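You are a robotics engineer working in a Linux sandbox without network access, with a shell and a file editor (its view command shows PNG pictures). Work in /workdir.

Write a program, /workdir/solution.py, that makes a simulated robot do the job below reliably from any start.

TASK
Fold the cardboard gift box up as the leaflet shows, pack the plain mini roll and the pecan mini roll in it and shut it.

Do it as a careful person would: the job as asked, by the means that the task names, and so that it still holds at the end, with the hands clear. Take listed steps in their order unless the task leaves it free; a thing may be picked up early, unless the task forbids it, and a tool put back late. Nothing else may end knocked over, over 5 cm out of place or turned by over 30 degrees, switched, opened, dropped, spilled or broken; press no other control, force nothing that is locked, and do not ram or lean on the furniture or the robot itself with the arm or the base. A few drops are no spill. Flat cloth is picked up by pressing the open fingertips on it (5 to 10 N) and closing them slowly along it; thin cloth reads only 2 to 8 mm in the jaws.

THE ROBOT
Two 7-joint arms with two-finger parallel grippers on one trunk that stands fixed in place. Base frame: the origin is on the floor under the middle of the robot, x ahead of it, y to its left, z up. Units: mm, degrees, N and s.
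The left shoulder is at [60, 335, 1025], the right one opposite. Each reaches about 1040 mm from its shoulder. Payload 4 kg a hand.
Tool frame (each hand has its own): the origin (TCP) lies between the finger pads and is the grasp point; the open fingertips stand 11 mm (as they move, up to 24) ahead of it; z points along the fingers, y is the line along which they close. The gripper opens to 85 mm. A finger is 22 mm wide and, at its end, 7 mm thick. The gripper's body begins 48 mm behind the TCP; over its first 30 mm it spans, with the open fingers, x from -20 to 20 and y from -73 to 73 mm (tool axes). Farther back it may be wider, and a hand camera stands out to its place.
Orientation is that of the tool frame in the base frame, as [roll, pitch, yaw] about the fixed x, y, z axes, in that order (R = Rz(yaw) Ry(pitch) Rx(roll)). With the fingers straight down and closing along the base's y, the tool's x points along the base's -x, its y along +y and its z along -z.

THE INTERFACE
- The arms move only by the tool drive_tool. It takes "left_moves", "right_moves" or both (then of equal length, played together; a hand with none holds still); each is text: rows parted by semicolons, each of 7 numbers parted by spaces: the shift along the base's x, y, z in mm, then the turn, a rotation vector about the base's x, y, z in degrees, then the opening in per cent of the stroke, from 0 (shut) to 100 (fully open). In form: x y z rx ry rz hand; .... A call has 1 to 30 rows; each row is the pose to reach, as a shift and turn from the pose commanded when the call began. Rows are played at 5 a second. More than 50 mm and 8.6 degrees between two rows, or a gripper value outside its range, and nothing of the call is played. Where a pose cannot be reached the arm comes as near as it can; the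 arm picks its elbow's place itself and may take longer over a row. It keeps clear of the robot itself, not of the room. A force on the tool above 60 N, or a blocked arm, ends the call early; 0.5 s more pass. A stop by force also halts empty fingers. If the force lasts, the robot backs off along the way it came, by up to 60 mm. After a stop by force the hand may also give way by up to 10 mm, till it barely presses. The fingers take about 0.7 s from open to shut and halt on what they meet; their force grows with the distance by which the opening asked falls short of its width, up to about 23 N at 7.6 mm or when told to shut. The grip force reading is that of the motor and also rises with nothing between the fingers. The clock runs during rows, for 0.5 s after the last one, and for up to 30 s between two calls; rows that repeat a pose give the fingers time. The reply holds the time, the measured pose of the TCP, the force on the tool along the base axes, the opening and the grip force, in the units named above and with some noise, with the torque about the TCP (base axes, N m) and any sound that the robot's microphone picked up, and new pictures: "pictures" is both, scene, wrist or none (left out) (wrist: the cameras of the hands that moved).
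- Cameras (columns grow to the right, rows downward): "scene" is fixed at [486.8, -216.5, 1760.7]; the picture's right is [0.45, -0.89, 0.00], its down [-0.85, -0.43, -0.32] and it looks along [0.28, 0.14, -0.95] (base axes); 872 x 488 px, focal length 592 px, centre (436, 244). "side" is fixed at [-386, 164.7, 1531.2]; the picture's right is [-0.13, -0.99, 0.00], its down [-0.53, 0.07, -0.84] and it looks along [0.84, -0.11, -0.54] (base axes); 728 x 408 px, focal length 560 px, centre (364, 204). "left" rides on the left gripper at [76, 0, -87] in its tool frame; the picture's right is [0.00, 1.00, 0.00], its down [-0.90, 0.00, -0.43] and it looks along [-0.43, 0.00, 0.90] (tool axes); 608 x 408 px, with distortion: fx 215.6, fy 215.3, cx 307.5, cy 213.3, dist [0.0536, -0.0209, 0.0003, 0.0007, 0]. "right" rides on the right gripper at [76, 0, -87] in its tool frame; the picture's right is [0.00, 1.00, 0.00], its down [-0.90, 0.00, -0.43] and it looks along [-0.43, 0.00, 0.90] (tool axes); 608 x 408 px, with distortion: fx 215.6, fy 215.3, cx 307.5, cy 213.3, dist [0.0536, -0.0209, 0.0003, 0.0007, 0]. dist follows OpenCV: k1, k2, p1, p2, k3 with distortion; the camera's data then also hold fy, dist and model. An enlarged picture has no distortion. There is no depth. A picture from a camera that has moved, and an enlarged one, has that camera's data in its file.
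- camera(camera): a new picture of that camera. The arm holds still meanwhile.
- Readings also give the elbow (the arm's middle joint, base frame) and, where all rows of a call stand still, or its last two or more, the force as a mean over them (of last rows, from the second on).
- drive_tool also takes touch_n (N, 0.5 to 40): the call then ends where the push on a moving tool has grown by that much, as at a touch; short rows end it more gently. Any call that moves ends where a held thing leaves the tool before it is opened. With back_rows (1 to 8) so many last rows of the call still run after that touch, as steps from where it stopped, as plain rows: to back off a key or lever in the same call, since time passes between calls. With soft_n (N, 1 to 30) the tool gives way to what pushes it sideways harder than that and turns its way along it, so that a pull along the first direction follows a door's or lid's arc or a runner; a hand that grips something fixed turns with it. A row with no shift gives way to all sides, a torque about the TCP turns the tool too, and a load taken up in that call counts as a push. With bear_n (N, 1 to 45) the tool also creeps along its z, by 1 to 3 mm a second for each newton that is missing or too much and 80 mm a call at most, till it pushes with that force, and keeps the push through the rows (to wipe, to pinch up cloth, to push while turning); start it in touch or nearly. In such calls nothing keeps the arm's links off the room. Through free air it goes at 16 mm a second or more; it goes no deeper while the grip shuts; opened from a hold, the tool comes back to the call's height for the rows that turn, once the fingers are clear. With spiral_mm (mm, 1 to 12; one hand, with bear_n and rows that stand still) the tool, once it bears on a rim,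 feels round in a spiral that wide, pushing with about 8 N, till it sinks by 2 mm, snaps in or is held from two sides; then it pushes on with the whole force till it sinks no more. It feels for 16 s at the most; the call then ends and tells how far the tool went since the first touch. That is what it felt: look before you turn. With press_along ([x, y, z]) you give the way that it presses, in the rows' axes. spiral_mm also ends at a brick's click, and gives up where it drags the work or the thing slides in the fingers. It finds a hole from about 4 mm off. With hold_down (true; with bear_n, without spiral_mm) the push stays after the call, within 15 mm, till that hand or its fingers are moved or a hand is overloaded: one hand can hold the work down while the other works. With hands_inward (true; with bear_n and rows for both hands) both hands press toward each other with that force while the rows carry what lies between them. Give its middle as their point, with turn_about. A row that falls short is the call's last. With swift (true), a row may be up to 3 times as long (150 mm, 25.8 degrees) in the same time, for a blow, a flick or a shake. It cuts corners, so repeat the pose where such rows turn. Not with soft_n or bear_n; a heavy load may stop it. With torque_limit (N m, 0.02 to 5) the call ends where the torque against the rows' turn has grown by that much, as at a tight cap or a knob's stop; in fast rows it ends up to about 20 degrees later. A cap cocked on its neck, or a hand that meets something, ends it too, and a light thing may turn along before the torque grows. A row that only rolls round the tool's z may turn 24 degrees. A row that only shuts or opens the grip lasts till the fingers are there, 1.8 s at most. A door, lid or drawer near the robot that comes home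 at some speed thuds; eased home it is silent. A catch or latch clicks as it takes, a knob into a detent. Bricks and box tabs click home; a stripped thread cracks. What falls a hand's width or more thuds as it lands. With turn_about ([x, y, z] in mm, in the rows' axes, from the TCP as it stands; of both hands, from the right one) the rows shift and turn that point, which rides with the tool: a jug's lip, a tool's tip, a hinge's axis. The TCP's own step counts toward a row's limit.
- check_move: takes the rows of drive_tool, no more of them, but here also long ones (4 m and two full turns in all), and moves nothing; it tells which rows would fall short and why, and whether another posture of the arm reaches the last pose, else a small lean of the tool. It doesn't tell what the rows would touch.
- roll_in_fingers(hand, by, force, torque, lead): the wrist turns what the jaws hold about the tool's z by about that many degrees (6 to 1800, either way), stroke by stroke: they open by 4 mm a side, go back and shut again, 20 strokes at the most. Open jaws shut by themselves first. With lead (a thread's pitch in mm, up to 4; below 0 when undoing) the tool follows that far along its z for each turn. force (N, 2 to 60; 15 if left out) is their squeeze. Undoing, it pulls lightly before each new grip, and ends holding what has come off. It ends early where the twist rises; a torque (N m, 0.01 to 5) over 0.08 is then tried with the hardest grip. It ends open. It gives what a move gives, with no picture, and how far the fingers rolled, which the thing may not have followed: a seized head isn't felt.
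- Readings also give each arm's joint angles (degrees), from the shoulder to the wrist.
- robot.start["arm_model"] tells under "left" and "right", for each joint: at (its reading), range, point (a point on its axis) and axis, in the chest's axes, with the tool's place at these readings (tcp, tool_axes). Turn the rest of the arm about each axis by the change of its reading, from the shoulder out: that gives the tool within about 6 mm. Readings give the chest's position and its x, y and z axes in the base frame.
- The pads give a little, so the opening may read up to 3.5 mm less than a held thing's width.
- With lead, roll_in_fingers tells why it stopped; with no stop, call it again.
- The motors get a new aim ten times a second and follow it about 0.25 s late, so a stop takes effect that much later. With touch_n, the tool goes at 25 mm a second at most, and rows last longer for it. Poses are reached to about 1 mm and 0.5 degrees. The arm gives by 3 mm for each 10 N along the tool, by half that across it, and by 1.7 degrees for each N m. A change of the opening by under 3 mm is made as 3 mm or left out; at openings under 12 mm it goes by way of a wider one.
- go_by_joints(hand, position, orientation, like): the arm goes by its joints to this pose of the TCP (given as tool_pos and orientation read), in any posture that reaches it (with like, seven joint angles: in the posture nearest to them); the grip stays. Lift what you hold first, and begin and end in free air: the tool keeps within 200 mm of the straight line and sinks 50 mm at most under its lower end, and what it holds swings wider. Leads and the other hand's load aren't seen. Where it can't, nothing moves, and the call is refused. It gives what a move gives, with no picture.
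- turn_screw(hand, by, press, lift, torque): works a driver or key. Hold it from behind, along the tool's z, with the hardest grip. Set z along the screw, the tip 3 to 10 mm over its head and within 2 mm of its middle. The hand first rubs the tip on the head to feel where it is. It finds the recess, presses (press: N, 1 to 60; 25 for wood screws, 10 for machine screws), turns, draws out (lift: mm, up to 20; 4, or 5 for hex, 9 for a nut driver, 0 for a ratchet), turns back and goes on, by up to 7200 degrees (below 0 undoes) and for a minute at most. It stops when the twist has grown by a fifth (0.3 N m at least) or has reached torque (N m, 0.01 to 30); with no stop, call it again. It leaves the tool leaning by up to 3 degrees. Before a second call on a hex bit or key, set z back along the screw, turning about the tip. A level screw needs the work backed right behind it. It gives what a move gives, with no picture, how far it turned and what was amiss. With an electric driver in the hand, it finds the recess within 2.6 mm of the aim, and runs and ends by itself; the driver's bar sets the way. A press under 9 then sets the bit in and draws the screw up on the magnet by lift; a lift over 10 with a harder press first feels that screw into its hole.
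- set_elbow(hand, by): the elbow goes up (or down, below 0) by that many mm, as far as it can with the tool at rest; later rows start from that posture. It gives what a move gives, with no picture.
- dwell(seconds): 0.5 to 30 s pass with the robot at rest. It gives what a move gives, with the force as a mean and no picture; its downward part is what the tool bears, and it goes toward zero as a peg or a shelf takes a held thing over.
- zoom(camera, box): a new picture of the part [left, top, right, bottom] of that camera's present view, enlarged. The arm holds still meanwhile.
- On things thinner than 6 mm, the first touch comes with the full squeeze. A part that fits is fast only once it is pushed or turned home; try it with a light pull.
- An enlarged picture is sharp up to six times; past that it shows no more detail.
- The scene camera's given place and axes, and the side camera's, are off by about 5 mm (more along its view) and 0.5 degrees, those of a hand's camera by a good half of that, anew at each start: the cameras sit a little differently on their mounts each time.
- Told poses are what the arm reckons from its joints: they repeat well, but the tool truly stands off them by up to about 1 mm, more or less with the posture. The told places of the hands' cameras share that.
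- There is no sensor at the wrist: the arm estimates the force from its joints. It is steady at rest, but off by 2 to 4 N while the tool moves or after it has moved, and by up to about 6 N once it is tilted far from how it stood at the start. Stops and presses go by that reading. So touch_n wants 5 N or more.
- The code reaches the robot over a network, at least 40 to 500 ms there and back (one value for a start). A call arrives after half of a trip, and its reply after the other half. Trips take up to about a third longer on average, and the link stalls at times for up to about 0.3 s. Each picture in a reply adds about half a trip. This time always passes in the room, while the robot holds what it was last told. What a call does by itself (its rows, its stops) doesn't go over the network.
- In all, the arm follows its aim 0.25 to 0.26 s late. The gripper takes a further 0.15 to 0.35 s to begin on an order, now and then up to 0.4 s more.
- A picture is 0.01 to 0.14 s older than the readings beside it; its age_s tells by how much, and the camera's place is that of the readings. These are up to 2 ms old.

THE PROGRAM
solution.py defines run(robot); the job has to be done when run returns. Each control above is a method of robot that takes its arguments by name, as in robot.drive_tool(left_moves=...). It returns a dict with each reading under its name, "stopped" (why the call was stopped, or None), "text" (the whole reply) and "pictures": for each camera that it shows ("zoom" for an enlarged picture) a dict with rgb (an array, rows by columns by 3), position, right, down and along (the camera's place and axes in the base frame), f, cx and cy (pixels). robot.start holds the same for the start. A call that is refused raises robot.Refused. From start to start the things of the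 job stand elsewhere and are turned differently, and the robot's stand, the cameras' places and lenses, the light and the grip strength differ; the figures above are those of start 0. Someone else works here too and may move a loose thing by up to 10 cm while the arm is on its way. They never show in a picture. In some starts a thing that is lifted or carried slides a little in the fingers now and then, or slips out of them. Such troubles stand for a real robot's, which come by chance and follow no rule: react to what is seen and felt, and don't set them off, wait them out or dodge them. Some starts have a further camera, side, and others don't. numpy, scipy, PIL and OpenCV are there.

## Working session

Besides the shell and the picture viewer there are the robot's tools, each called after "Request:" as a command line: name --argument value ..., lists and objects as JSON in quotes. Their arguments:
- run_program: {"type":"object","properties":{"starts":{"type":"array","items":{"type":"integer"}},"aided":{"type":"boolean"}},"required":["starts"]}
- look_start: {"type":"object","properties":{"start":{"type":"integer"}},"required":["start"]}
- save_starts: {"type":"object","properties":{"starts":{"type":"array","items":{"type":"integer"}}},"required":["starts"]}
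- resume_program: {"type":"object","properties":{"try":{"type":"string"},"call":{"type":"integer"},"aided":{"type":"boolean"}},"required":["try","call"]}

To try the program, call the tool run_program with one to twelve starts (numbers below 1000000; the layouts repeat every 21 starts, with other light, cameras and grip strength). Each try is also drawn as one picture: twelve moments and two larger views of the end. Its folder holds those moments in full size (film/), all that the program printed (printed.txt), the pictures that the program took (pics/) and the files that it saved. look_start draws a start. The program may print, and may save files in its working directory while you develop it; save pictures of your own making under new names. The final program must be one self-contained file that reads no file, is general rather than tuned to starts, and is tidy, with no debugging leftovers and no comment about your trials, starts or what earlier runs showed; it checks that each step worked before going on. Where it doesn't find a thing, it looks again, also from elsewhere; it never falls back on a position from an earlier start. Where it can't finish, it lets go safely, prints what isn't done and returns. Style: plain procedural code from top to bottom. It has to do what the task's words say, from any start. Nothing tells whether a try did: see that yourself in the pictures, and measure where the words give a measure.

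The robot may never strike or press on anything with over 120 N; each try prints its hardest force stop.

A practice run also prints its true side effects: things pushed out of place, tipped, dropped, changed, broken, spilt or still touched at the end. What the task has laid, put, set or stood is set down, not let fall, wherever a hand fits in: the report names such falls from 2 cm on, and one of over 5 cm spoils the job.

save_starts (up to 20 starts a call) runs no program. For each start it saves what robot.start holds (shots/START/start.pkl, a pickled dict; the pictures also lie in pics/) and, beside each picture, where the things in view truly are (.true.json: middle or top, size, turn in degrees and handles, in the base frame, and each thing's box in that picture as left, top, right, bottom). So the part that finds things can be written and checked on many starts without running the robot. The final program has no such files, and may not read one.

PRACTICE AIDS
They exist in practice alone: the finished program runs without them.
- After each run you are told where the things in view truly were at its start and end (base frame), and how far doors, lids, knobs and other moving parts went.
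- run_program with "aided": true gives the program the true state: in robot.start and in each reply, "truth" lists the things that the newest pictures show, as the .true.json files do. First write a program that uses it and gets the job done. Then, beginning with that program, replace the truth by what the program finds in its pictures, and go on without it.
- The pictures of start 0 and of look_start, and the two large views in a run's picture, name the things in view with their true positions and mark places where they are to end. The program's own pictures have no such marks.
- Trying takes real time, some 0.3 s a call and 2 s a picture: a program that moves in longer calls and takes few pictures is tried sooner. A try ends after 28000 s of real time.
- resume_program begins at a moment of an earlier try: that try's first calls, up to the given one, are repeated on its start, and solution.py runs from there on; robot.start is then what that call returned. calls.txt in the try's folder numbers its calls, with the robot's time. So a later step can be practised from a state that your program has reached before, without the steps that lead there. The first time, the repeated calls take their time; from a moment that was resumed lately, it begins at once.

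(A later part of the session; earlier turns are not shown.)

```bash
cd /workdir && cat lib/e_plan.py lib/h_main.py
```

```text
# ---------------------------------------------------------------- who does what, and where
# A stroke is a list of (pose in the box frame, opening); a way of doing a step is a list of strokes.

def rim_points(folds, spacing):
    """Points along the edges of all the panels."""
    points = []
    for name in PANELS:
        corners = outline(name, folds)
        points += [np.linspace(a, b, 1 + int(np.linalg.norm(b - a) / spacing), endpoint=False)
                   for a, b in zip(corners, np.roll(corners, 1, 0))]
    return np.concatenate(points)


def above(pose, height):
    """The same pose with its fingertips at least at a height over the table."""
    return shift(z=max(0, height - carry(pose, (0, 0, tip(0)))[2])) @ pose


def hover(pose):
    return above(pose, carton_top() + 35)


def fingertip(point, azimuth, lean, roll):
    """The pose in which the shut fingers rest on a point with their lower edge, and lean towards an azimuth."""
    edge = PAD / 2 if roll % 180 == 0 else 7
    return shift(*point) @ turn(Z, azimuth) @ turn(Y, lean) @ aim((-edge, 0, tip(0)), -Z, Y) @ turn(Z, roll)


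def holds(points, *stages, azimuths=range(0, 360, 30), rolls=(0, 180)):
    """Poses (box frame) in which a shut fingertip presses on one of the points and clears the card, as it is folded
    now or at each of some stages."""
    card = cKDTree(np.concatenate([rim_points({**state["folds"], **stage}, 6) for stage in stages or [{}]]))
    poses = [fingertip(*choice) for choice in itertools.product(points, azimuths, (30, 45), rolls)]
    rooms = (card.query(carry(np.array(poses), HAND_BALLS[2:, :3]))[0] - HAND_BALLS[2:, 3]).min(1)
    return [[pose] for pose, room in zip(poses, rooms) if room > (2 if rooms.max() > 2 else rooms.max() - 4)]


def both_rolls(ways):
    """Each way as it is, and with the hand rolled half round."""
    return [[[(pose @ roll, opening) for pose, opening in stroke] for stroke in way]
            for way in ways for roll in (np.eye(4), HALF_TURN)]


def leaning(way, degrees):
    """A way with the hand leaning along the box's x, about its fingertips."""
    return [[(turn(Y, degrees, carry(pose, (0, 0, tip(opening)))) @ pose, opening) for pose, opening in stroke]
            for stroke in way]


def sketch(way):
    """A few poses, with their openings, that stand for a whole way."""
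    steps = [(hover(way[0][0][0]), way[0][0][1])]
    for stroke in way:
        steps += [stroke[k] for k in np.unique(np.linspace(0, len(stroke) - 1, 2 + len(stroke) // 6).astype(int))]
    return [np.array(part) for part in zip(*steps, (hover(steps[-1][0]), steps[-1][1]))]


def footing(boxes, ground, folds):
    """What it costs for the carton to stand at each pose: off other things and the lane that is kept for the serving
    board, with the ground points on the table."""
    free, lane = (look_up(name, carry(boxes, rim_points(folds, 30))).min(-1) for name in ("free", "lane"))
    inside = look_up("inside", carry(boxes, [(x, y, 0) for x, y in ground + PANELS["base"][3]])).min(-1)
    return shortfall((free - 2) / 25) + shortfall((lane - 45) / 50) + shortfall((inside + 5) / 20)


def placings():
    """The carton's pose and others that it could be given, with a first guess of what getting there costs."""
    x, y, yaw = place_of(state["box"])
    if handles():
        grid = np.mgrid[250:875:25, -550:575:25, 0:360:15]
    else:
        grid = np.mgrid[x - 210:x + 211:15, y - 210:y + 211:15, yaw:yaw + 0.5]
    places = np.vstack([(x, y, yaw), grid.reshape(3, -1).T])
    costs = np.hypot(places[:, 0] - x, places[:, 1] - y) / 300 + abs(wrapped(places[:, 2] - yaw)) / 150
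    costs += 2 if handles() else 4
    costs[0] = 0
    return flat_pose(*places.T), costs


def crowding(hand, runs, poses, openings, count=None):
    """What it costs for the other arm to be at each of its runs of poses while a hand is at its own."""
    gaps = arm_gap(balls(OTHER[hand], runs)[..., :count, :], balls(hand, poses, openings)[..., :count, :])
    return shortfall((gaps - 8) / 50)


def best_help(hand, box, runs, beside, first):
    """The cost and the run of poses with which the other hand best helps a hand that is at some poses."""
    costs = strain(OTHER[hand], box @ runs)
    good = costs < IMPOSSIBLE
    if good.any():
        costs[good] += crowding(hand, box @ runs[good, first:], box @ beside[0], beside[1])
    return costs.min(), runs[costs.argmin(), 1:]


def distrust(choice):
    """The cost of a choice, of a hand or of a hand and its roll, with which the present step has failed before."""
    return 1.5 * state["setbacks"][choice]


def choose(ways, presses, then, ground, hands):
    """The cheapest plan: where the carton stands and how it gets there, who works, which way, and who helps how."""
    boxes, costs = placings()
    costs += footing(boxes, ground, state["folds"])
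    boxes, costs = boxes[costs < IMPOSSIBLE], costs[costs < IMPOSSIBLE]
    sketches, helps, options = [sketch(way) for way in ways], [[] for _ in ways], []
    for k, way in enumerate(ways):
        floor = 0
        for runs, beside, first in [(presses, sketches[k], 1)] * bool(presses) + [
                (runs, way[stroke][-1], 0) for runs, stroke in then]:
            runs = np.array([[hover(run[0]), *run] for run in runs])
            tight = crowding("left", runs[:, first:], *beside, len(HAND_BALLS))
            helps[k].append((runs[tight < IMPOSSIBLE], beside, first))
            floor += tight.min()
        for hand in hands:
            bounds = costs + floor + joint_strain(hand, boxes[:, None] @ sketches[k][0]) + distrust(hand)
            options += [(bounds[n], n, hand, k) for n in np.flatnonzero(bounds < IMPOSSIBLE)]
    best, slides = {"cost": IMPOSSIBLE + 4}, {}
    for bound, n, hand, k in sorted(options)[:8000]:
        if bound >= best["cost"] - 0.5:
            break
        parts, chosen = [costs[n], distrust(hand), strain(hand, boxes[n] @ sketches[k][0], sketches[k][1])], []
        for task in helps[k]:
            if max(parts) < IMPOSSIBLE and sum(parts) < best["cost"]:
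                cost, run = best_help(hand, boxes[n], *task)
                parts.append(cost)
                chosen.append(run)
        if max(parts) < IMPOSSIBLE and sum(parts) < best["cost"]:
            if n not in slides:
                slides[n] = (0, None) if np.allclose(boxes[n], state["box"]) else best_slide(boxes[n])
            if slides[n][0] < IMPOSSIBLE and sum(parts) + slides[n][0] < best["cost"]:
                best = {"cost": sum(parts) + slides[n][0], "slide": slides[n][1], "hand": hand, "way": ways[k],
                        "runs": chosen}
    if "hand" not in best:
        raise Trouble("there is no place where the hands can do this")
    return best


# ---------------------------------------------------------------- moving the carton

def pinch_at(point, across):
    """Fingers down, with their tips at a point and closing along a direction."""
    return aim(point, -Z, across) @ shift(z=-tip(0))


def handles():
    """Poses (box frame) in which a hand can hold a side wall."""
    return [turn(X, lean, np.array([0, 0, 26.0])) @ pinch_at((84 * s, 0, 26), X) @ turn(Z, roll)
            for side, s in SIDES.items() if fold(side + " side") > 75
            for lean in (0, 25, -25) for roll in (0, 180)]


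def best_slide(goal):
    """The cost and the (hand, grasp, poses of the carton) of the best way to slide the carton to a pose."""
    start = place_of(state["box"])
    spin = wrapped(yaw_of(goal) - start[2])
    on_base = aim((0, 20, CARD + tip(STROKE)), -Z, Y)
    grips = np.array(handles() or [turn(Z, roll) @ on_base for roll in range(0, 360, 60)])
    rim = rim_points(state["folds"], 20)
    least = min(10, look_up("free", carry(np.array([state["box"], goal]), rim)).min() - 3)
    spots = sorted(start[:2] + np.mgrid[-240:241:60, -240:241:60].reshape(2, -1).T,
                   key=lambda spot: np.linalg.norm(spot - start[:2]) + np.linalg.norm(spot - goal[:2, 3]))
    best = (IMPOSSIBLE, None)
    for spot, angle in itertools.product([None, *spots], (spin, spin - 360 * np.sign(spin))):
        end = np.array([*goal[:2, 3], start[2] + angle])
        stops = [start, end] if spot is None else [start, np.r_[spot, start[2]], np.r_[spot, end[2]], end]
        places = np.concatenate([np.linspace(a, b, 2 + int(np.linalg.norm((b - a) / (25, 25, 6))))[1:]
                                 for a, b in zip(stops, stops[1:])])
        boxes = flat_pose(*np.vstack([start, places]).T)
        cost = len(places) / 100
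        if cost > best[0] - 0.5 or look_up("inside", carry(boxes, [(0, 30, 0)])).min() < 25 \
                or look_up("free", carry(boxes, rim)).min() < least:
            continue
        for hand in HANDS:
            costs = cost + strain(hand, boxes[np.linspace(0, len(places), 8).astype(int)] @ grips[:, None], 30)
            if costs.min() < best[0]:
                best = (costs.min(), (hand, grips[costs.argmin()], boxes))
    return best


def slide(hand, grasp, boxes):
    """Slide the carton over the table, by a wall or, while it has none, under two fingertips."""
    walled, opening = bool(handles()), 18 if locked(state["folds"]) else 38
    park(OTHER[hand])
    arrive(hand, grasp, opening if walled else STROKE)
    work(hand, shift(z=6) @ grasp, grasp)
    if walled:
        pinch(hand, "the wall")
    move(hand, *boxes @ shift(z=1.5 if walled else -5) @ grasp, step=30 if walled else 12)
    state["box"] = boxes[-1]
    if walled:
        work(hand, grasp)
        grip(hand, opening)
    inspect()


# ---------------------------------------------------------------- working on the carton

def work(hand, *poses, **options):
    """Move a hand through poses given in the box frame."""
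    move(hand, *[state["box"] @ pose for pose in poses], **options)


def play(hand, *strokes):
    for stroke in strokes:
        work(hand, *[pose for pose, _ in stroke], opening=[opening for _, opening in stroke])


def pinch(hand, what):
    """Shut the fingers, and make sure that there is card between them."""
    grip(hand, 0)
    if width(hand) < 1.2:
        raise Trouble("the fingers missed " + what)


def arrive(hand, pose, opening):
    """Bring a hand over a pose in the box frame, and look again at where the carton is."""
    travel(hand, state["box"] @ hover(pose), opening)
    state["busy"].add(hand)
    glance(hand)
    work(hand, hover(pose))


def press_on(hand, pose, newtons):
    """Hold the carton down with a fingertip. Tells whether it has found a footing."""
    arrive(hand, pose, 0)
    work(hand, shift(z=6) @ pose)
    unloaded, spot = force(hand)[2], measured(hand)[:2, 3]
    work(hand, shift(z=-newtons / 4) @ pose, step=5)
    for _ in range(4):
        lack = newtons - (force(hand)[2] - unloaded)
        if lack < 4 or np.linalg.norm(given(hand)) > 23:
            break
        nudge(hand, (*np.clip(spot - measured(hand)[:2, 3], -3, 3), -min(lack / 2, 6)), step=3)
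    state["holder"] = hand
    return force(hand)[2] - unloaded > 8


def arrange(ways, presses=(), then=(), ground=(), hands=HANDS):
    """Plan a step, and put the carton where it can be done."""
    step = steps_left()[:1]
    for _ in range(5):
        plan = choose(ways, presses, then, list(ground), hands)
        if plan["slide"] is None:
            return plan
        slide(*plan["slide"])
        if steps_left()[:1] != step:
            raise Trouble("the carton is folded otherwise than it seemed")
    raise Trouble("the carton does not go where it is needed")


def prepare(ways, presses=(), newtons=0, ground=(), then=()):
    """Arrange a step, set the holding hand down and bring the working one up.

    Each of then is a choice of runs for the other hand, and the stroke after which it makes one of them.
    """
    plan = arrange(both_rolls(ways), presses, then, ground)
    hand, way = plan["hand"], plan["way"]
    state["choice"] = hand
    park(hand if presses else OTHER[hand])
    if presses:
        press_on(OTHER[hand], plan["runs"][0][0], newtons)
    arrive(hand, *way[0][0])
    return hand, way, *plan["runs"][1:]


def withdraw(hand):
    """Raise a hand until its fingertips are over the carton's top, and park it."""
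    lack = TABLE + carton_top() + 25 - carry(state["aim"][hand], (0, 0, tip(0)))[2]
    if lack > 0 and hand in state["busy"]:
        with suppress(Trouble):
            nudge(hand, lack * Z)
    state["busy"].discard(hand)
    if hand == state["holder"]:
        state["holder"] = None
    park(hand)


def let_go():
    """Take both hands off the carton, the holding one last."""
    for hand in sorted(HANDS, key=lambda hand: (hand not in state["busy"], hand == state["holder"])):
        withdraw(hand)


# ---------------------------------------------------------------- the job

def steps_left():
    """What the carton, as it was last seen, still needs, in the leaflet's order: words, a function, its arguments."""
    steps = [(fold(side + " side") > 70, "raise the %s side" % side, raise_side, side) for side in SIDES]
    steps += [(fold("%s %s ear" % (side, end)) > 65, "turn in the %s %s ear" % (side, end), fold_ear, side, end)
              for end in ("front", "back") for side in SIDES]
    steps += [(fold("front wall") > 12, "raise the front wall", start_strip, "front wall"),
              (fold("wall top") + fold("inner wall") > 30, "bend the inner wall", crease_end, "front wall", 20, 20),
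              (locked(state["folds"]), "lock the front wall", lock_front),
              (fold("back wall") > 12, "raise the back wall", start_strip, "back wall")]
    steps += [(fold(side + " wing") > (70 if fold("flap") > 40 else 90), "fold in the %s wing" % side, fold_wing, side)
              for side in SIDES]
    steps += [(fold("flap") > 40, "fold in the flap", crease_end, "back wall", 22, 35)]
    steps += [(name in state["packed"], "pack the %s roll" % name, pack_roll, name) for name in BANDS]
    steps += [("board" not in state, "put the serving board back", return_board),
              (min(map(fold, LID)) > 72 and fold("back wall") + fold("lid") > 168, "shut the lid", shut_lid)]
    return [step for done, *step in steps if not done]


def back_off():
    """After a step has gone wrong, open the fingers where they stand and draw them back."""
    for hand in sorted(state["busy"], key=lambda hand: hand == state["holder"]):
        state["aim"][hand] = measured(hand)
        with suppress(Trouble):
            if hand != state["holder"]:
                grip(hand, np.clip(width(hand) + 12, 0 if hand in state["loads"] else 60, STROKE))
            state["loads"].pop(hand, None)
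            nudge(hand, -30 * state["aim"][hand][:3, 2], step=10)


def begin(robot):
    state.clear()
    state.update(robot=robot, reply=dict(robot.start), clicks=0, busy=set(), holder=None, loads={}, setbacks=Counter(),
                 lenses={}, whites={}, blocks=dict(MAST), folds={}, packed={}, lane=NO_LANE)
    state["aim"] = {hand: measured(hand) for hand in HANDS}
    state["rest"] = {hand: resting(hand) for hand in HANDS}
    state["opening"] = {hand: min(STROKE, width(hand)) for hand in HANDS}


def fold_and_pack():
    """Take the first step that is still needed and look at what came of it, until none is left."""
    attempts = Counter()
    while steps_left():
        words, step, *arguments = steps_left()[0]
        attempts[words] += 1
        if attempts[words] > 4:
            raise Trouble("the hands cannot " + words)
        state["choice"] = None
        try:
            step(*arguments)
            state["setbacks"].clear()
        except Trouble as trouble:
            print("Could not %s: %s." % (words, trouble))
            state["setbacks"][state["choice"]] += 1
            back_off()
        inspect()


def run(robot):
    begin(robot)
    try:
        survey()
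        fold_and_pack()
    except (Trouble, robot.Refused) as trouble:
        print("Giving up: %s. Not done: %s." % (trouble, "; ".join(step[0] for step in steps_left())))
        with suppress(robot.Refused):
            back_off()
    with suppress(Trouble, robot.Refused):
        let_go()
```

```bash
cd /workdir && cat lib/f_ops.py
```

```text
# ---------------------------------------------------------------- folding
# Folded card springs back by about two fifths, so each panel is bent past its place and kept there a while.

def jaws(outer, inner, z):
    """Fingers down, with the faces of their pads at two places along the box and their tips at a height."""
    return aim((0, (outer + inner) / 2, z + tip(inner - outer)), -Z, Y), inner - outer


def placed(pose, strokes):
    return [[(pose @ part, opening) for part, opening in stroke] for stroke in strokes]


def raise_side(side):
    """Lift a side off the table by its edge with one pad, and bend it over."""
    name, s, length, peak = side + " side", SIDES[side], 49.3, 156

    def pad_at(reach, height, opening=70):
        pose = shift(s * (84 + reach), 0, height) @ turn(Y, 3.5 * s) @ aim((0, 0, 0), -Z, s * X)
        return pose @ shift(0, -opening / 2, -tip(opening)), opening

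    def pad_on(angle, opening=70, back=0):
        cos, sin = np.cos(np.radians(angle)), np.sin(np.radians(angle))
        radius = length if angle < 90 else length - 11
        below = np.interp(angle, [30, 60, 80], [4, 8, 11]) if angle < 90 else 0
        return pad_at(radius * cos + 1.5 * sin - 1 + back, 1.5 + radius * sin - 1.5 * cos - below, opening)

    start = fold(name)
    hand, (down, up, upright, over, away) = prepare([[
        [pad_at(length + 7, 6), pad_at(length + 7, -1.5), pad_at(length, -1.5)] if start < 25
        else [pad_at(length + 7, 8),
              pad_at(length * np.cos(np.radians(start)), length * np.sin(np.radians(start)) - 10)],
        [pad_on(angle) for angle in np.linspace(np.clip(start, 50, 75), 75, 4)],
        [pad_on(angle) for angle in (87, 95, 102)],
        [pad_on(104, opening) for opening in np.linspace(65, 15, 11)]
        + [pad_on(angle, 15) for angle in np.linspace(110, peak, 6)],
        [pad_on(angle, 15) for angle in np.linspace(peak, 100, 4)] + [pad_at(1, length + 8, 15)]]],
        holds([(-45 * s, 0, CARD), (-25 * s, 45, CARD), (-25 * s, -45, CARD)]), 28, [(145 * s, 15), (145 * s, -15)])
    box, anchor = state["box"], measured(OTHER[hand])[:2, 3]
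    inward = -s * box[:3, 0]
    for rise in (32, 24) if start < 8 else (24,) if start < 25 else ():
        play(hand, down[:1])
        work(hand, *[pose for pose, _ in down[1:]], step=4)
        move(hand, *[shift(z=z) @ state["aim"][hand] for z in [0, 0, 0, 0, 0, 2, *range(4, rise, 3)]],
             bear_n=15, press_along=inward.tolist())
        state["aim"][hand] = shift(*(4 * inward)) @ state["aim"][hand]
    if start >= 25:
        play(hand, down)
    for stroke in (up, upright, over):
        state["box"] = shift(*(measured(OTHER[hand])[:2, 3] - anchor)) @ box
        play(hand, stroke)
        if stroke is not over:
            state["aim"][hand] = measured(hand)
    call("dwell", seconds=5)
    play(hand, away)
    state["folds"].update({name: 87, name.replace("side", "front ear"): -12, name.replace("side", "back ear"): -12})


def fold_ear(side, end):
    """Pinch an ear and turn it in."""
    s, e = SIDES[side], 1 if end == "back" else -1
    crease = np.array([84 * s, 58.2 * e, 0])

    def on_ear(angle, opening=0, outward=0):
        return turn(Z * s * e, angle, crease) @ pinch_at(crease + (outward * s, 36 * e, 33), X), opening

    hand, (close, over, back) = prepare([[
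        [on_ear(0, *step) for step in np.linspace((56, 14), (12, 1), 7)] + [on_ear(0, 12)],
        [on_ear(angle) for angle in np.linspace(0, 150, 20)],
        [on_ear(angle) for angle in np.linspace(150, 88, 9)] + [on_ear(88, 24)] * 3]],
        holds([(0, -130 * e, CARD), (-30 * s, -20 * e, CARD)]), 20, [(0, -130 * e)])
    play(hand, close)
    pinch(hand, "the ear")
    play(hand, over)
    call("dwell", seconds=4)
    play(hand, back)
    state["folds"]["%s %s ear" % (side, end)] = 88


# The two long strips: the way they lie, and how far their last crease and their edge are from the base.
STRIPS = {"front wall": (np.eye(4), 55.6, 101.9), "back wall": (HALF_TURN, 162.1, 204.3)}
STRIP_FOOT = np.array([0, -61.6, CARD / 2])


def start_strip(wall):
    """Take the tray by its other end and tip it, so that the table bends a strip up far enough to get under it."""
    side, _, length = STRIPS[wall]
    places = (-48, 48) if wall == "front wall" else (0, -35, 35)
    ways = [placed(side, [[(pinch_at((x, 58, 22), Y), 34)],
                          [(turn(X, angle, STRIP_FOOT * [1, 1, 0]) @ pinch_at((x, 58, 22), Y), 0)
                           for angle in np.linspace(0, 50, 10)]]) for x in places]
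    ground = [tuple(carry(side, (x, -55 - length, 0))[:2]) for x in (-40, 40)]
    hand, (down, tipping) = prepare(ways, ground=ground)
    play(hand, down)
    pinch(hand, "the tray")
    play(hand, tipping)
    call("dwell", seconds=4)
    play(hand, tipping[::-1] + down * 3)
    state["folds"][wall] = 20


def stand_up(wall, depth):
    """Strokes that push a strip upright with one pad and pinch it, so far below its edge."""
    side, _, length = STRIPS[wall]

    def behind_edge(angle, back=0, opening=42):
        y, z = -60.6 - back - length * np.cos(np.radians(angle)), length * np.sin(np.radians(angle))
        pose, opening = jaws(y, y + opening, z - np.interp(angle, (20, 40, 70, 89), (15, 22, 22, 15)))
        return turn(X, np.interp(angle, (20, 70), (30, 0)), np.array([0, y, z])) @ pose, opening

    start = fold(wall)
    return placed(side, [
        [behind_edge(start, 28, 64)] + [behind_edge(*step) for step in np.linspace((start, 0, 60), (89, 0, 42), 12)],
        [jaws(-63.1, -63.1 + gap, length - below) for gap, below in np.linspace((38, 16), (15, 24), 4)]
        + [jaws(-63.1, -48.1, length - below) for below in np.linspace(24, depth, 4)]
        + [(jaws(-61.6, -61.6, length - depth)[0], 15)]])


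def crease_end(wall, low, tilt):
    """Stand a strip up, pinch its last panel and bend that in by swinging the strip out under it."""
    side, radius, length = STRIPS[wall]
    hinge = STRIP_FOOT + radius * Z

    def pinched(angle, lean, opening=0):
        way = carry(turn(X, 90 - angle, STRIP_FOOT), hinge) - hinge
        return shift(*way) @ turn(X, -lean, hinge) @ jaws(-61.6, -61.6, length - 28)[0], opening

    way = stand_up(wall, 28) + placed(side, [
        [pinched(*step) for step in np.linspace((90, 0), (low, tilt), 14)],
        [pinched(*step) for step in np.linspace((low, tilt), (44, tilt - 20), 5)] + [pinched(44, tilt - 20, 48)] * 3
        + [(pinched(44, tilt - 20)[0] @ shift(z=-34), 48)]])
    points = [(0, 48, CARD), (0, 55, CARD)] if wall == "front wall" else [(x, -22, CARD) for x in (0, -40, 40)]
    presses = holds(points, {}, {wall: 95}) if wall == "back wall" else holds(points)
    hand, (up, close, over, back) = prepare([placed(shift(x), way) for x in (-25, 25)], presses, 28)
    play(hand, up, close)
    pinch(hand, "the " + wall)
    play(hand, over)
    call("dwell", seconds=4)
    play(hand, back)
    state["folds"].update({wall: 44, "inner wall" if wall == "front wall" else "flap": tilt + 24})


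def seat_tabs(hand, top):
    """With one hand's jaws on the rolled-over wall and the other pressing on its top, push till both tabs click."""
    clamp, clicks = state["aim"][hand], state["clicks"]
    withdraw(OTHER[hand])
    for _ in range(5):
        move(hand, *[measured(hand)] * 3, shift(z=6) @ clamp, opening=13)
        if press_on(OTHER[hand], top, 28):
            pinch(hand, "the front wall")
            move(hand, shift(z=-20) @ clamp, step=1.3, may_stop=True)
            call("dwell", seconds=2)
            move(hand, measured(hand))
        if state["clicks"] >= clicks + 2:
            return grip(hand, 30)
        state["holder"] = None
        work(OTHER[hand], hover(top))
        pinch(hand, "the front wall")
    raise Trouble("the tabs do not click home")


def lock_front():
    """Roll the inner wall over the ears between the jaws, and seat its tabs in the base."""
    def on_face(front, top, inner, radius, outer=None):
        folds = {"front wall": front, "wall top": top, "inner wall": inner}
        point = carry(panel_pose("inner wall", folds), (0, -117.2 - radius, 0))
        face = point[1] + 1 - 3.5 * (1 + np.clip((180 - front - top - inner) / 20, -1, 1))
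        return jaws(face - 48 if outer is None else outer, face, point[2])

    def from_outside(front, lean, back=0):
        _, y, z = carry(panel_pose("front wall", {"front wall": front}), (0, -98, 0)) - back * Y
        return turn(X, lean, np.array([0, y, z])) @ jaws(y, y + 42, z)[0], 42

    start = fold("front wall")
    if fold("wall top") + fold("inner wall") < 75:
        way = [[on_face(start - 14, 0, 44, 33)] + [on_face(front, 3, 50, 33) for front in np.linspace(start, 90, 6)],
               [on_face(90, *step) for step in np.linspace((5, 60, 33), (11, 95, 36), 5)]]
    else:
        way = [[from_outside(start, 40, 26)] + [from_outside(front, 40) for front in np.linspace(start, 90, 6)],
               [from_outside(90, lean) for lean in np.linspace(40, 0, 6)]]
    way += [[on_face(90, *step) for step in np.linspace((12, 103, 37, -72), (13, 135, 42, -63), 7)],
            [jaws(-63, -63 + gap, z) for gap, z in np.linspace((24, 17), (14, 15), 4)]
            + [(jaws(-57, -57, 15)[0], 0)] * 4]
    tops = holds([(x, -57, 55) for x in (-55, 55)], ROLLED_OVER, azimuths=(0, 25, 155, 180, 205, 335), rolls=(90, 270))
    hand, way, (top,) = prepare([placed(shift(x), way) for x in (40, -40)], holds([(0, 48, CARD), (0, 55, CARD)]), 30,
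                                then=[(tops, -1)])
    play(hand, *way)
    state["folds"].update(ROLLED_OVER)
    try:
        seat_tabs(hand, top)
    except Trouble:
        state["folds"].update({"front wall": 50, "wall top": 36, "inner wall": 68})
        raise


def fold_wing(side):
    """One hand stands the lid up and clamps it while the other pushes a wing in."""
    s = SIDES[side]

    def pushing(angle, lean, clear=0):
        cos, sin = np.cos(np.radians(angle)), np.sin(np.radians(angle))
        normal, pose = np.array([s * sin, cos, 0]), turn(X, lean[1]) @ turn(Y, s * lean[0]) @ aim((0, 0, 0), -Z, Y)
        clear += CARD / 2 + abs(normal @ pose[:3, :2]) @ (PAD / 2, 7)
        radius = np.interp(angle, (0, 90, 170), (38, 31, 28))
        point = np.array([79.5 * s, 61.7, 120]) + radius * np.array([s * cos, -sin, 0]) + clear * normal
        return shift(*point) @ pose @ shift(z=-tip(0))

    pushes = [np.array([pushing(0, lean, 14 + lean[1] / 2)]
                       + [pushing(angle, lean) for angle in np.linspace(0, 175, 14)]) @ roll
              for lean in ((30, 0), (45, 0), (25, 25), (40, 25), (15, 10)) for roll in (np.eye(4), HALF_TURN)]
    ways = [leaning(stand_up("back wall", 59), lean) for lean in (0, -15 * s)]
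    for way in ways:
        easing = [turn(X, -angle, STRIP_FOOT * [1, -1, 1]) @ way[-1][-1][0] for angle in np.linspace(0, 34, 6)]
        way.append([(pose, 0) for pose in easing] + [(easing[-1], 44)] * 3 + [(easing[-1] @ shift(z=-74), 44)])
    presses = holds([(x, -22, CARD) for x in (0, 40 * s)], {}, {"back wall": 95})
    hand, (up, close, back), push = prepare(ways, presses, 24, then=[(pushes, 1)])
    play(hand, up, close)
    pinch(hand, "the lid")
    nudge(hand, -2 * Z)
    state["folds"]["back wall"] = 90
    withdraw(OTHER[hand])
    travel(OTHER[hand], state["box"] @ hover(push[0]), 0)
    state["busy"].add(OTHER[hand])
    work(OTHER[hand], *push[:7])
    work(OTHER[hand], *push[7:])
    nudge(OTHER[hand], np.clip(given(hand) - given(OTHER[hand]), -8, 8) * (1, 1, 0), step=4)
    call("dwell", seconds=5)
    work(OTHER[hand], *push[:6:-1])
    state["folds"][side + " wing"] = 96
    withdraw(OTHER[hand])
    play(hand, back)
    state["folds"]["back wall"] = 44


def shut_lid():
    """With the jaws astride the lid's edge, push the lid over, tuck its flap in and press it home."""
    def on_card(panel, radius, back, slope, flap=0):
        pose = panel_pose(panel, {"back wall": back, "lid": 180 - back - slope, "flap": flap})
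        return carry(pose, (0, PANELS[panel][1][1] + radius, 0))

    def behind(back, slope, lean, opening, off=0):
        angle = np.radians(min(slope, 90 + lean))
        point = on_card("lid", 113, back, slope) + (0, off + 15 * np.cos(angle), -15 * np.sin(angle))
        return turn(X, -lean, point) @ jaws(point[1] - opening, point[1], point[2])[0], opening

    def on_flap(back, slope, flap, opening):
        _, y, z = on_card("flap", 26, back, slope, flap)
        return jaws(y, y + opening, z)

    def on_lid(back, slope, front, lean=0):
        hinge = on_card("lid", 0, back, slope)
        point = np.array([0, front + 64, hinge[2] + (hinge[1] - front - 64) * np.tan(np.radians(slope))])
        return turn(X, -lean, point) @ jaws(front, *point[1:])[0], 64

    start, bent = fold("back wall"), fold("lid")
    way = [[behind(start, 180 - start - bent, 20, 66, 24)]
           + [behind(*step, 20, 62) for step in np.linspace((start, 180 - start - bent), (86, 84), 9)],
           [behind(*step, 62) for step in np.linspace((88, 78, 20), (90, 48, 24), 6)] + [behind(90, 48, 24, 38)] * 3,
           [behind(90, *step, 38) for step in np.linspace((47, 18), (42, 0), 4)],
           [on_flap(*step) for step in np.linspace((88, 39, 62, 42), (85, 34, 72, 64), 6)],
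           [on_flap(*step, 64) for step in np.linspace((83, 32, 76), (83, 23, 109), 9)],
           [on_lid(*step) for step in np.linspace((83, 21, -41.5), (85, 15, -45), 3)],
           [on_lid(*step) for step in np.linspace((85, 12, -50, 0), (90, -2.3, -60, 7), 6)]]
    corners = [[shift(x * s, -63, 52) @ turn(X, 22) @ turn(Y, s * aside) @ aim((-7 * s, -3, tip(0)), -Z, X) @ roll]
               for s in (-1, 1) for x in (40, 50) for aside in (30, 42) for roll in (np.eye(4), HALF_TURN)]
    hand, way = prepare([placed(shift(x), way) for x in (30, -30)], corners, 24)
    unloaded = force(hand)
    for stroke in way:
        for first in range(0, len(stroke), 3):
            play(hand, stroke[first:first + 3])
            if np.linalg.norm(force(hand) - unloaded) > 26:
                raise Trouble("the lid sticks")
    call("dwell", seconds=4)
    home = given(hand)[2] < 5
    state["folds"].update({"back wall": 90, "lid": 90 if home else 70, "flap": 90})
    if not home:
        raise Trouble("the lid does not go home")
    nudge(hand, 15 * Z)
```

```bash
cd /workdir && cat lib/g_rolls.py
```

```text
# ---------------------------------------------------------------- packing

def roll_grasp(grasp, opening=37.0, depth=9.0):
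    """The hand's pose on a roll, leaning across it and along it, as deep as the lower finger allows at an opening."""
    cross, along, spin = grasp
    short = max(-depth, ((opening / 2 + 7) * abs(np.sin(np.radians(cross))) - 18.5) / np.cos(np.radians(cross)))
    return (turn(X, cross) @ shift(-along / 8, 0, short + PAD / 2 * abs(np.sin(np.radians(along))))
            @ turn(Y, along) @ aim((0, 0, tip(opening)), -Z, Y) @ turn(Z, spin))


def way_in(grasp):
    """The way (roll frame) from which the fingers come down on a roll."""
    return turn(X, grasp[0])[:3, 2]


ROCKING = np.array([turn(Y, degrees, 14 * Z) for degrees in (-4, 4)])


def grasps(names, roll, crosses, alongs):
    """The ways to pick up a roll, with some rolls not counted as obstacles, best first: cost, hand and grasp."""
    choices = list(itertools.product(crosses, alongs, (0, 180)))
    runs = np.array([[*roll_grasp(grasp, depth=12) @ ROCKING, shift(*(way_in(grasp) * 50)) @ roll_grasp(grasp)]
                     for grasp in choices])
    costs = {hand: strain(hand, roll @ runs, 50, obstacles(*names), 731) for hand in HANDS}
    return sorted((cost + abs(grasp[0]) / 8 + abs(grasp[1]) / 30 + distrust((hand, grasp[2])), hand, grasp)
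                  for hand in HANDS for cost, grasp in zip(costs[hand], choices) if cost < IMPOSSIBLE)


def ease(*arguments):
    """The cost of the best of those ways."""
    return min([IMPOSSIBLE] + [cost for cost, _, _ in grasps(*arguments)])


def squeeze(hand):
    """The grip force, as a mean of a few readings."""
    return np.mean([call("dwell", seconds=0.5)[hand + "_grip_force"] for _ in range(3)])


def set_jaws(hand, opening):
    """Bring empty jaws to an opening that they keep when something soft spreads them.

    They squeeze hard on whatever holds them wider than asked. So a little more is asked for once they are there,
    a change that is too small to be made.
    """
    grip(hand, opening)
    grip(hand, width(hand) + 1.1)


def pick_up(name, roll, hand, grasp, newtons):
    """Rock jaws that are slightly too narrow down over a roll, and raise it a little. Tells where the hand took it."""
    way, before = way_in(grasp), shift(*(way_in(grasp) * 50)) @ roll_grasp(grasp)
    opening = np.hypot(ROLL[1] * way[2], ROLL[2] * way[1]) - 5.7
    state["choice"] = hand, grasp[2]
    park(OTHER[hand])
    travel(hand, shift(z=25) @ roll @ before, 58)
    state["busy"].add(hand)
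    for _ in range(4):
        roll = check_roll(name, roll, hand)
        move(hand, roll @ before)
        set_jaws(hand, opening)
        deep = roll_grasp(grasp, opening, 12)
        move(hand, roll @ shift(*(26 * way)) @ deep)
        rocking = [roll @ shift(*(far * way)) @ deep @ ROCKING[far % 2] for far in range(25, 0, -1)]
        move(hand, *rocking, roll @ deep, swing=8.5)
        crept = band_offset(look(hand), name, roll)
        nudge(hand, 10 * Z, step=4)
        held = squeeze(hand)
        if held > newtons:
            del state["blocks"][name]
            state["loads"][hand] = np.linalg.inv(roll_grasp(grasp)) @ shift(crept)
            return roll @ roll_grasp(grasp)
        nudge(hand, -7 * Z, step=4)
        grip(hand, 46)
        move(hand, roll @ before, shift(z=25) @ roll @ before, opening=[46, 58], step=20)
        opening -= min(2.4, (1.9 - held) / 0.55)
    raise Trouble("the fingers did not get the %s roll" % name)


def set_down(name, hand, pose, loose, opening, way):
    """Lower a roll to where the hand is to leave it, and draw the fingers off."""
    if squeeze(hand) < 0.45:
        del state["loads"][hand]
        raise Trouble("the %s roll slipped out" % name)
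    move(hand, shift(z=8) @ pose, step=20)
    move(hand, pose, step=4)
    move(hand, *[loose] * 3, opening=opening)
    del state["loads"][hand]
    nudge(hand, 55 * way, step=15)


def bring_nearer(name, roll, hand, grasp):
    """Move a roll that is too far off to be taken from above to a nearer place on the table."""
    held, blocks = roll_grasp(grasp), obstacles(name)
    places = np.mgrid[-300:301:30, -300:301:30, -40:41:20].reshape(3, -1).T
    goals = shift(z=19) @ flat_pose(*(places + (*roll[:2, 3], yaw_of(roll))).T)
    room = np.minimum(look_up("free", carry(goals, ROLL_CORE)), look_up("inside", carry(goals, ROLL_CORE))).min(-1)
    costs = np.linalg.norm(places / (200, 200, 60), axis=1) + shortfall((room - 30) / 40)
    best = (IMPOSSIBLE, None)
    for k in np.argsort(costs):
        if costs[k] > best[0] - 0.3:
            break
        way = np.array(between(roll, goals[k], 25)) @ shift(z=10)
        cost = costs[k] + strain(hand, np.r_[way[len(way) // 2:], [goals[k]]] @ held, 50, blocks, reach=731)
        cost += shortfall((min(block_gap(carry(way, ROLL_CORE), block, 21) for block in blocks) - 10) / 20)
        if cost < best[0]:
            best = min(best, (cost + ease([name], goals[k], [0], (-15, 0, 15)), goals[k]), key=lambda entry: entry[0])
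    if best[1] is None:
        raise Trouble("there is no nearer place for the %s roll" % name)
    pick_up(name, roll, hand, grasp, 0.8)
    pose = best[1] @ held
    move(hand, shift(z=max(10, (state["aim"][hand] - pose)[2, 3])) @ pose, step=14, swing=4)
    set_down(name, hand, pose, best[1] @ roll_grasp(grasp, 46), 46, best[1][:3, :3] @ way_in(grasp))
    note_roll(name, best[1])


def board_drag(board, way, *besides):
    """The cost, hand and pose with which a fingertip, set down clear of the rolls, slides the board some way."""
    blocks = obstacles(*BANDS, *besides)
    path = carry(np.array(between(board, shift(*way) @ board, 25)), BOARD_TOP).reshape(-1, 1, 1, 3)
    fresh = path[block_gap(path, (board, BOARD_TOP[0], BOARD_TOP[-1]), 0) > 45]
    room = min(look_up("free", fresh).min(initial=99), look_up("inside", path).min() + 15,
               *[block_gap(fresh, block, 15).min(initial=99) for block in blocks])
    poses = board @ np.array([fingertip((x, 10 * side, BOARD), 90 * side + aside, lean, roll)
                              for x, side, aside, lean, roll in itertools.product(
                                  range(-12, 13, 4), (-1, 1), (0, -15, 15), (30, 40, 45, 50, 55), (0, 180))])
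    fingers = carry(poses, [(x, 0, z) for x in (-PAD / 2, PAD / 2) for z in (tip(0), 5, -15)])[:, None]
    costs = shortfall((room - 5) / 25) + sum(shortfall((block_gap(fingers, state["blocks"][name], 0) - 10) / 10)
                                             for name in BANDS if name in state["blocks"])
    runs = np.array([shift(*(part * way + rise * Z)) for part in (0, 0.5, 1) for rise in (0, 50)]) @ poses[:, None]
    costs = np.array([costs + strain(hand, runs, 0, blocks) for hand in HANDS])
    side, k = np.unravel_index(costs.argmin(), costs.shape)
    return costs[side, k], HANDS[side], poses[k]


def drag_board(board, way):
    cost, hand, pose = board_drag(board, way)
    if cost >= IMPOSSIBLE:
        raise Trouble("the serving board cannot be moved")
    park(OTHER[hand])
    travel(hand, shift(z=50) @ pose, 0)
    state["busy"].add(hand)
    move(hand, shift(z=-6) @ pose, step=10)
    state["board"] = shift(*way) @ board
    nudge(hand, way, step=8)
    nudge(hand, 56 * Z, step=15)


def draw_board(roll):
    """Put the carton aside, and draw the board nearer with the rolls on it. Tells whether there is room for that."""
    board = find_board(*[roll @ shift(x) for x in (-80, 80)])
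    riders = [block[0] for name, block in state["blocks"].items() if name in BANDS and on_board(block[0])]
    options = [(IMPOSSIBLE * len(riders), None, None)]
    for way in sorted(np.mgrid[-270:-29:30, -180:181:45, :1].reshape(3, -1).T, key=np.linalg.norm):
        cost = np.linalg.norm(way) / 200 + sum(
            ease([*BANDS, "carton"], shift(*way) @ rider, range(-20, 21, 10), range(-45, 46, 15)) for rider in riders)
        if cost < options[-1][0]:
            drag, _, pose = board_drag(board, way, "carton")
            if drag < IMPOSSIBLE and cost + drag < options[-1][0]:
                options.append((cost + drag, way, pose))
    _, way, pose = options[-1]
    if way is None:
        return False
    swept = np.r_[carry(board, BOARD_TOP), carry(pose, HAND_BALLS[:11, :3])]
    swept = np.r_[swept, swept + way, carry(state.setdefault("board's place", board), BOARD_TOP)]
    state["lane"] = distance_to(painted(MAP.shape, cv2.convexHull(cells(swept).astype(np.float32))[:, 0]))
    arrange(ways_into_tray((0, 0, 0)))
    drag_board(find_board(board), way)
    inspect()
    return True


def return_board():
    """Slide the board back to where it stood."""
    for _ in range(3):
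        board = find_board(state["board"], state["board's place"])
        way = (state["board's place"] - board)[:3, 3]
        if np.linalg.norm(way) < 15:
            del state["board"]
            state["lane"] = NO_LANE
            return
        drag_board(board, way)
        let_go()


def ways_into_tray(grasp):
    """Ways to lay a roll in the carton: at the back or, if the other one lies there, at the front."""
    place = -18 if any(other[1, 3] > 5 for other in state["packed"].values()) else 35
    return [[[(shift(0, y, z) @ turn(Z, spin) @ roll_grasp(grasp), 42)
              for y, z in ((-25, 95), (place, 95), (place, CARD + 20))]] for spin in (0, 180)]


def direct_grasp(name, roll):
    """The hand and the grasp, or None, with which a roll is best taken from where it lies into the carton."""
    best = (np.inf, None)
    for cost, hand, grasp in grasps([name], roll, (0, -10, 10), range(-30, 31, 15)):
        if cost < min(5, best[0] - 1):
            with suppress(Trouble):
                best = min(best, (cost + choose(ways_into_tray(grasp), (), (), [], [hand])["cost"], (hand, grasp)))
    return best[1]


def pack_roll(name):
    """Get a roll within easy reach, and lay it in the carton."""
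    for _ in range(4):
        roll = find_roll(name)
        if name in state["packed"]:
            return
        direct = direct_grasp(name, roll)
        if direct:
            break
        far = grasps([name], roll, np.arange(-35, 36, 2.5), range(-50, 51, 5))
        if on_board(roll) and (not far or abs(far[0][2][0]) > 20) and draw_board(roll):
            continue
        if not far:
            raise Trouble("the %s roll is out of reach" % name)
        bring_nearer(name, roll, *far[0][1:])
    else:
        raise Trouble("the %s roll does not come within reach" % name)
    hand, grasp = direct
    stroke, = arrange(ways_into_tray(grasp), hands=[hand])["way"]
    origin = pick_up(name, roll, hand, grasp, 1.25)
    try:
        nudge(hand, 58 * Z, step=15)
        travel(hand, state["box"] @ stroke[0][0])
        glance(hand)
    except Trouble:
        travel(hand, shift(z=68) @ origin)
        set_down(name, hand, origin, origin, 50, Z)
        raise
    # The lid's wings come down close beside the roll's ends, so it must lie in the middle however it is held.
    load = state["loads"][hand]
    load = load @ shift(0.85 * band_offset(look(hand), name, measured(hand) @ load))
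    over, down = [pose @ np.linalg.inv(load @ roll_grasp(grasp)) for pose, _ in stroke[1:]]
    work(hand, over, step=20)
    set_down(name, hand, *[state["box"] @ down] * 2, 43, Z)
```

```bash
cd /workdir && ls runs | tail -30; cat lib/x_dev.py; cat rp.py; cat replay.py; cat tr.sh
```

```text
095_start65
095_start66
095_start77
095_start78
096_start46
096_start65
096_start81
096_start82
097_start105
097_start106
097_start107
097_start108
097_start109
097_start110
097_start111
097_start112
097_start113
097_start114
097_start115
097_start116
098_start105
098_start117
098_start118
098_start119
098_start120
098_start121
098_start122
098_start123
098_start124
098_start125


# ---------------------------------------------------------------- development aids
import builtins
np.set_printoptions(precision=1, suppress=True, linewidth=200)
LOG = open('log.txt', 'w')
def print(*a): builtins.print(*a, file=LOG, flush=True)
SHORT = {'left side':'LS','right side':'RS','left front ear':'LFE','right front ear':'RFE','left back ear':'LBE','right back ear':'RBE','front wall':'FW','wall top':'WT','inner wall':'IW','back wall':'BW','lid':'LID','flap':'FL','left wing':'LW','right wing':'RW'}
def truth():
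    return {t['name'].replace('cardboard gift box','').replace('lid ','').strip():t for t in state['reply'].get('truth') or []}
def tfolds():
    return {n:t['now'] for n,t in truth().items() if 'now' in t}
def tbox():
    T=truth(); M={'':(0,0),'back wall':(0,61.7),'front wall':(0,-61.6),'left side':(-84,0),'right side':(84,0)}
    A=[m for n,m in M.items() if n in T]; B=[T[n]['pivot' if n else 'centre'][:2] for n in M if n in T]
    A=np.array(A,float);B=np.array(B,float);A0=A-A.mean(0);B0=B-B.mean(0)
    a=np.degrees(np.arctan2((A0[:,0]*B0[:,1]-A0[:,1]*B0[:,0]).sum(),(A0*B0).sum())) if len(A)>2 else T['']['yaw']
    c=B.mean(0)-turn(Z,a)[:2,:2]@A.mean(0)
    return flat_pose(c[0],c[1],a)
def cheat():
    state['box']=tbox(); state['folds'].update(tfolds())
def say(tag,*hands):
    r=state['reply']; B=state['box']; T=truth(); out=[tag,'#%d'%state['calls']]
    for h in hands:
        m=measured(h)
        out.append('| %s%s e%s F%s w%.1f'%(h[0],carry(np.linalg.inv(B),m[:3,3]).round(),B[:3,:3].T@(m-state['aim'][h])[:3,3],B[:3,:3].T@force(h),width(h)))
    if '' in T:
        t=T['']; out.append('| box%s y%d t%d'%(carry(np.linalg.inv(B),t['centre']).round(),(t['yaw']-yaw_of(B)+180)%360-180,t['tilt']))
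    seen=state.setdefault('said',{})
    for n,a in tfolds().items():
        if abs(a-seen.get(n,0))>1.2: out.append('%s=%.0f'%(SHORT[n],a)); seen[n]=a
    print(*out)
_call=call
def call(control,**kw):
    r=_call(control,**kw); state['calls']+=1
    for l in r['text'].split('\n'):
        if l.startswith('heard') or 'out of reach' in l: print('   ',l[:200])
    if 'would meet' in r['text']:
        A,B=[balls(h,measured(h),width(h)) for h in HANDS]; D=np.linalg.norm(A[:,None]-B,axis=2)-RADII[:,None]-RADII
        print('    MEET',[(int(D.flat[k]),*map(int,np.unravel_index(k,D.shape))) for k in np.argsort(D,axis=None)[:4]],[round(posture(h,measured(h))[1][2]-r[h+'_elbow'][2]) for h in HANDS])
    if r.get('stopped'): print('    STOP',r['stopped'][:100])
    return r
_begin=begin
def begin(robot,calls=0):
    _begin(robot); state['calls']=calls; state['record']=True; state['tag']='start'
    state['opening']={h:min(85,width(h)) if width(h)>3.5 else 0 for h in HANDS}
def shot(*cams):
    for c in cams: call('camera',camera=c)

import pickle
_as_view=as_view
def as_view(picture,camera):
    v=_as_view(picture,camera)
    if state.get('record'):
        r={k:x for k,x in state['reply'].items() if k not in('pictures','truth','text')}
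        p={**picture,'rgb':cv2.imencode('.png',picture['rgb'])[1]}
        pickle.dump(dict(picture=p,camera=camera,reply=r,truth=truth(),box=state.get('box'),folds=dict(state['folds']),tag=state.get('tag'),lenses=dict(state['lenses']),loads=dict(state['loads'])),open('v%04d_%s.pkl'%(state['calls'],camera),'wb'))
    return v

def off(box):
    if '' not in truth(): return None
    t=tbox(); return np.r_[carry(np.linalg.inv(t),box[:3,3])[:2],wrapped(yaw_of(box)-yaw_of(t))]
def rolloff(name,r):
    t=truth().get(name+' mini roll')
    if not t: return None
    T=shift(z=t['centre'][2]-740)@flat_pose(*t['centre'][:2],t['yaw']); return np.r_[carry(np.linalg.inv(T),r[:3,3]),(yaw_of(r)-t['yaw']+90)%180-90,t['tilt']]
def tagged(name,after):
    f=globals()[name]
    def g(*a):
        state['tag']=name; r=f(*a); after(r,*a); return r
    globals()[name]=g
def keep():
    pickle.dump({k:v for k,v in state.items() if k not in('robot','reply')},open('s%04d.pkl'%state['calls'],'wb'))
def seen(r):
    tf=tfolds()
    print('SEEN #%d'%state['calls'],place_of(state['box']).round(),off(state['box']),' '.join('%s %.0f/%.0f'%(SHORT[n],fold(n),tf.get(n,-99)) for n in SHORT if abs(fold(n)-tf.get(n,fold(n)))>4 or abs(fold(n)-state.setdefault('shown',{}).get(n,0))>6),
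          *[(n,place_of(p).round()) for n,p in state['packed'].items()]); state['shown']=dict(state['folds']); keep()
    if steps_left(): print('==',steps_left()[0][0])
tagged('inspect',seen); tagged('survey',seen)
tagged('unwind',lambda r,h:print('UNWIND',h,state['reply'][h+'_joint angles']))
tagged('calibrate',lambda r:print('CAL',r,state['lenses']))
tagged('glance',lambda r,h:print('  glance',h[0],off(state['box'])))
tagged('find_roll',lambda r,n:print('  find',n,place_of(r).round(),r[2,3],rolloff(n,r)))
tagged('check_roll',lambda r,n,*a:print('  check',n,rolloff(n,r)))
_agreement=agreement
def agreement(*a):
    r=_agreement(*a)
    if r<.88: print('  agreement %.2f'%r,a[0]['camera'])
    return r
def resume(robot,run,calls):
    """carry on from a saved state of an earlier try"""
    begin(robot,calls); aim_,op=state['aim'],state['opening']
    state.update(pickle.load(open('/workdir/runs/%s/s%04d.pkl'%(run,calls),'rb'))); state.update(aim=aim_,opening=op)

def tagged2(name,after):
    f=globals()[name]
    def g(*a,**k):
        r=f(*a,**k); after(r,*a); return r
    globals()[name]=g
_choose=choose
def choose(*a):
    p=_choose(*a)
    if state.get('arranging'): print('PLAN %.1f'%p['cost'],p['hand'],len(p['runs']),*([place_of(p['slide'][2][-1]).round(),'slide'] if p['slide'] else []))
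    return p
_arrange=arrange
def arrange(*a,**k):
    state['arranging']=True
    try: return _arrange(*a,**k)
    finally: state['arranging']=False
_play=play
def play(hand,*strokes):
    for s in strokes: _play(hand,s); say('stroke',hand)
tagged2('press_on',lambda r,h,*a:say('press',h,OTHER[h]))
tagged2('seat_tabs',lambda r,h,*a:say('seated',h,OTHER[h]))
tagged2('squeeze',lambda r,h:print('   squeeze %.1f'%r,width(h)))
tagged2('band_offset',lambda r,v,n,roll:print('   crept',r,rolloff(n,roll@shift(r))))
tagged2('direct_grasp',lambda r,*a:print('DIRECT',r))
tagged2('bring_nearer',lambda r,n,roll,h,g:print('NEARER',h,place_of(roll),np.array(g)))
tagged2('drag_board',lambda r,b,w:print('BOARD',place_of(b),w))
tagged2('find_board',lambda r,*a:print('   board',place_of(r)))
tagged2('choose_rest',lambda r,h:print('REST',h,r[:3,3]))
"""replay saved views: exec(open('/workdir/rp.py').read()); V(run,calls,cam); ST(run,calls)"""
import os,pickle,glob; os.chdir('/tmp')
exec(open('/workdir/solution.py').read()); import builtins; print=builtins.print; as_view=_as_view; agreement=_agreement
def fresh():
    state.clear(); state.update(clicks=0,busy=set(),holder=None,loads={},lenses={},whites={},blocks=dict(MAST),folds={},packed={})
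def V(f):
    d=pickle.load(open(f,'rb')); state['reply']=d['reply']; state['lenses']=d['lenses']; state['loads']=d['loads']
    p={**d['picture'],'rgb':cv2.imdecode(d['picture']['rgb'],1)}; v=as_view(p,d['camera']); v['d']=d; return v
def files(run,pat='*'): return sorted(glob.glob('/workdir/runs/%s/v%s.pkl'%(run,pat)))
def ST(run,calls=None):
    fs=sorted(glob.glob('/workdir/runs/%s/s*.pkl'%run)); fs=[f for f in fs if calls is None or int(f[-8:-4])<=calls]
    state.clear(); state.update(pickle.load(open(fs[-1],'rb')))
"""replay.py RUN_startN : run the program on the recorded pictures of a try"""
import sys,os,json,glob,pickle,cv2,numpy as np,fake
from fake import Rot
run=sys.argv[1]; n=int(run.split('start')[1])
os.chdir('/tmp'); G={}; fake.G=G; exec(compile(open(os.environ.get('SOL','/workdir/solution.py')).read(),'solution.py','exec'),G)
fake.follow=lambda s:None
P=[f for f in sorted(glob.glob('/workdir/runs/%s/pics/*.png'%run)) if '/000_' not in f]
class R(fake.Fake):
    def camera(s,camera):
        while not P[0].endswith(camera+'.png'): print('   skip',P.pop(0)[-14:],'wanted',camera)
        f=P.pop(0); G['state']['calls']=int(os.path.basename(f)[:3])-1
        j=json.load(open(f[:-3]+'json')) if os.path.exists(f[:-3]+'json') else s.start['pictures'][camera]
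        p={k:(np.array(v) if isinstance(v,list) else v) for k,v in j.items()}; p['rgb']=cv2.imread(f)[...,::-1].copy()
        r=dict(s.r)
        for h in ('left','right'): r[h+'_elbow']=G['posture'](h,G['measured'](h))[1]
        if camera in('left','right'):
            A=np.array([p['right'],p['down'],p['along']]); C=np.array([[0,1,0],[-.902,0,-.431],[-.431,0,.902]])
            Q=Rot.from_matrix((np.linalg.inv(C)@A).T); r[camera+'_orientation']=Q.as_euler('xyz',degrees=True); r[camera+'_tool_pos']=p['position']-Q.apply((76,0,-87))
        return {**r,'pictures':{camera:p}}
    def set_elbow(s,**kw): return dict(s.r)
G['say']=lambda *a:None; G['print']=print; G['truth']=lambda:{}; S=G['state']
po=G['press_on']
def press_on(*a): po(*a); S['clicks']+=2; return True
G['press_on']=press_on
G['run'](R(n))
#!/bin/bash
# tr.sh RUN : troubles of each start of a run
for d in /workdir/runs/$1_start*; do echo "--- ${d##*start}: $(grep -c ^again $d/log.txt) again"; grep -E "Could|Giving|STOP|MEET|at its end|agreement 0.[0-7]" $d/log.txt | grep -v "left the tool" | cut -c1-${2:-150} | uniq -c | head -8; done
```

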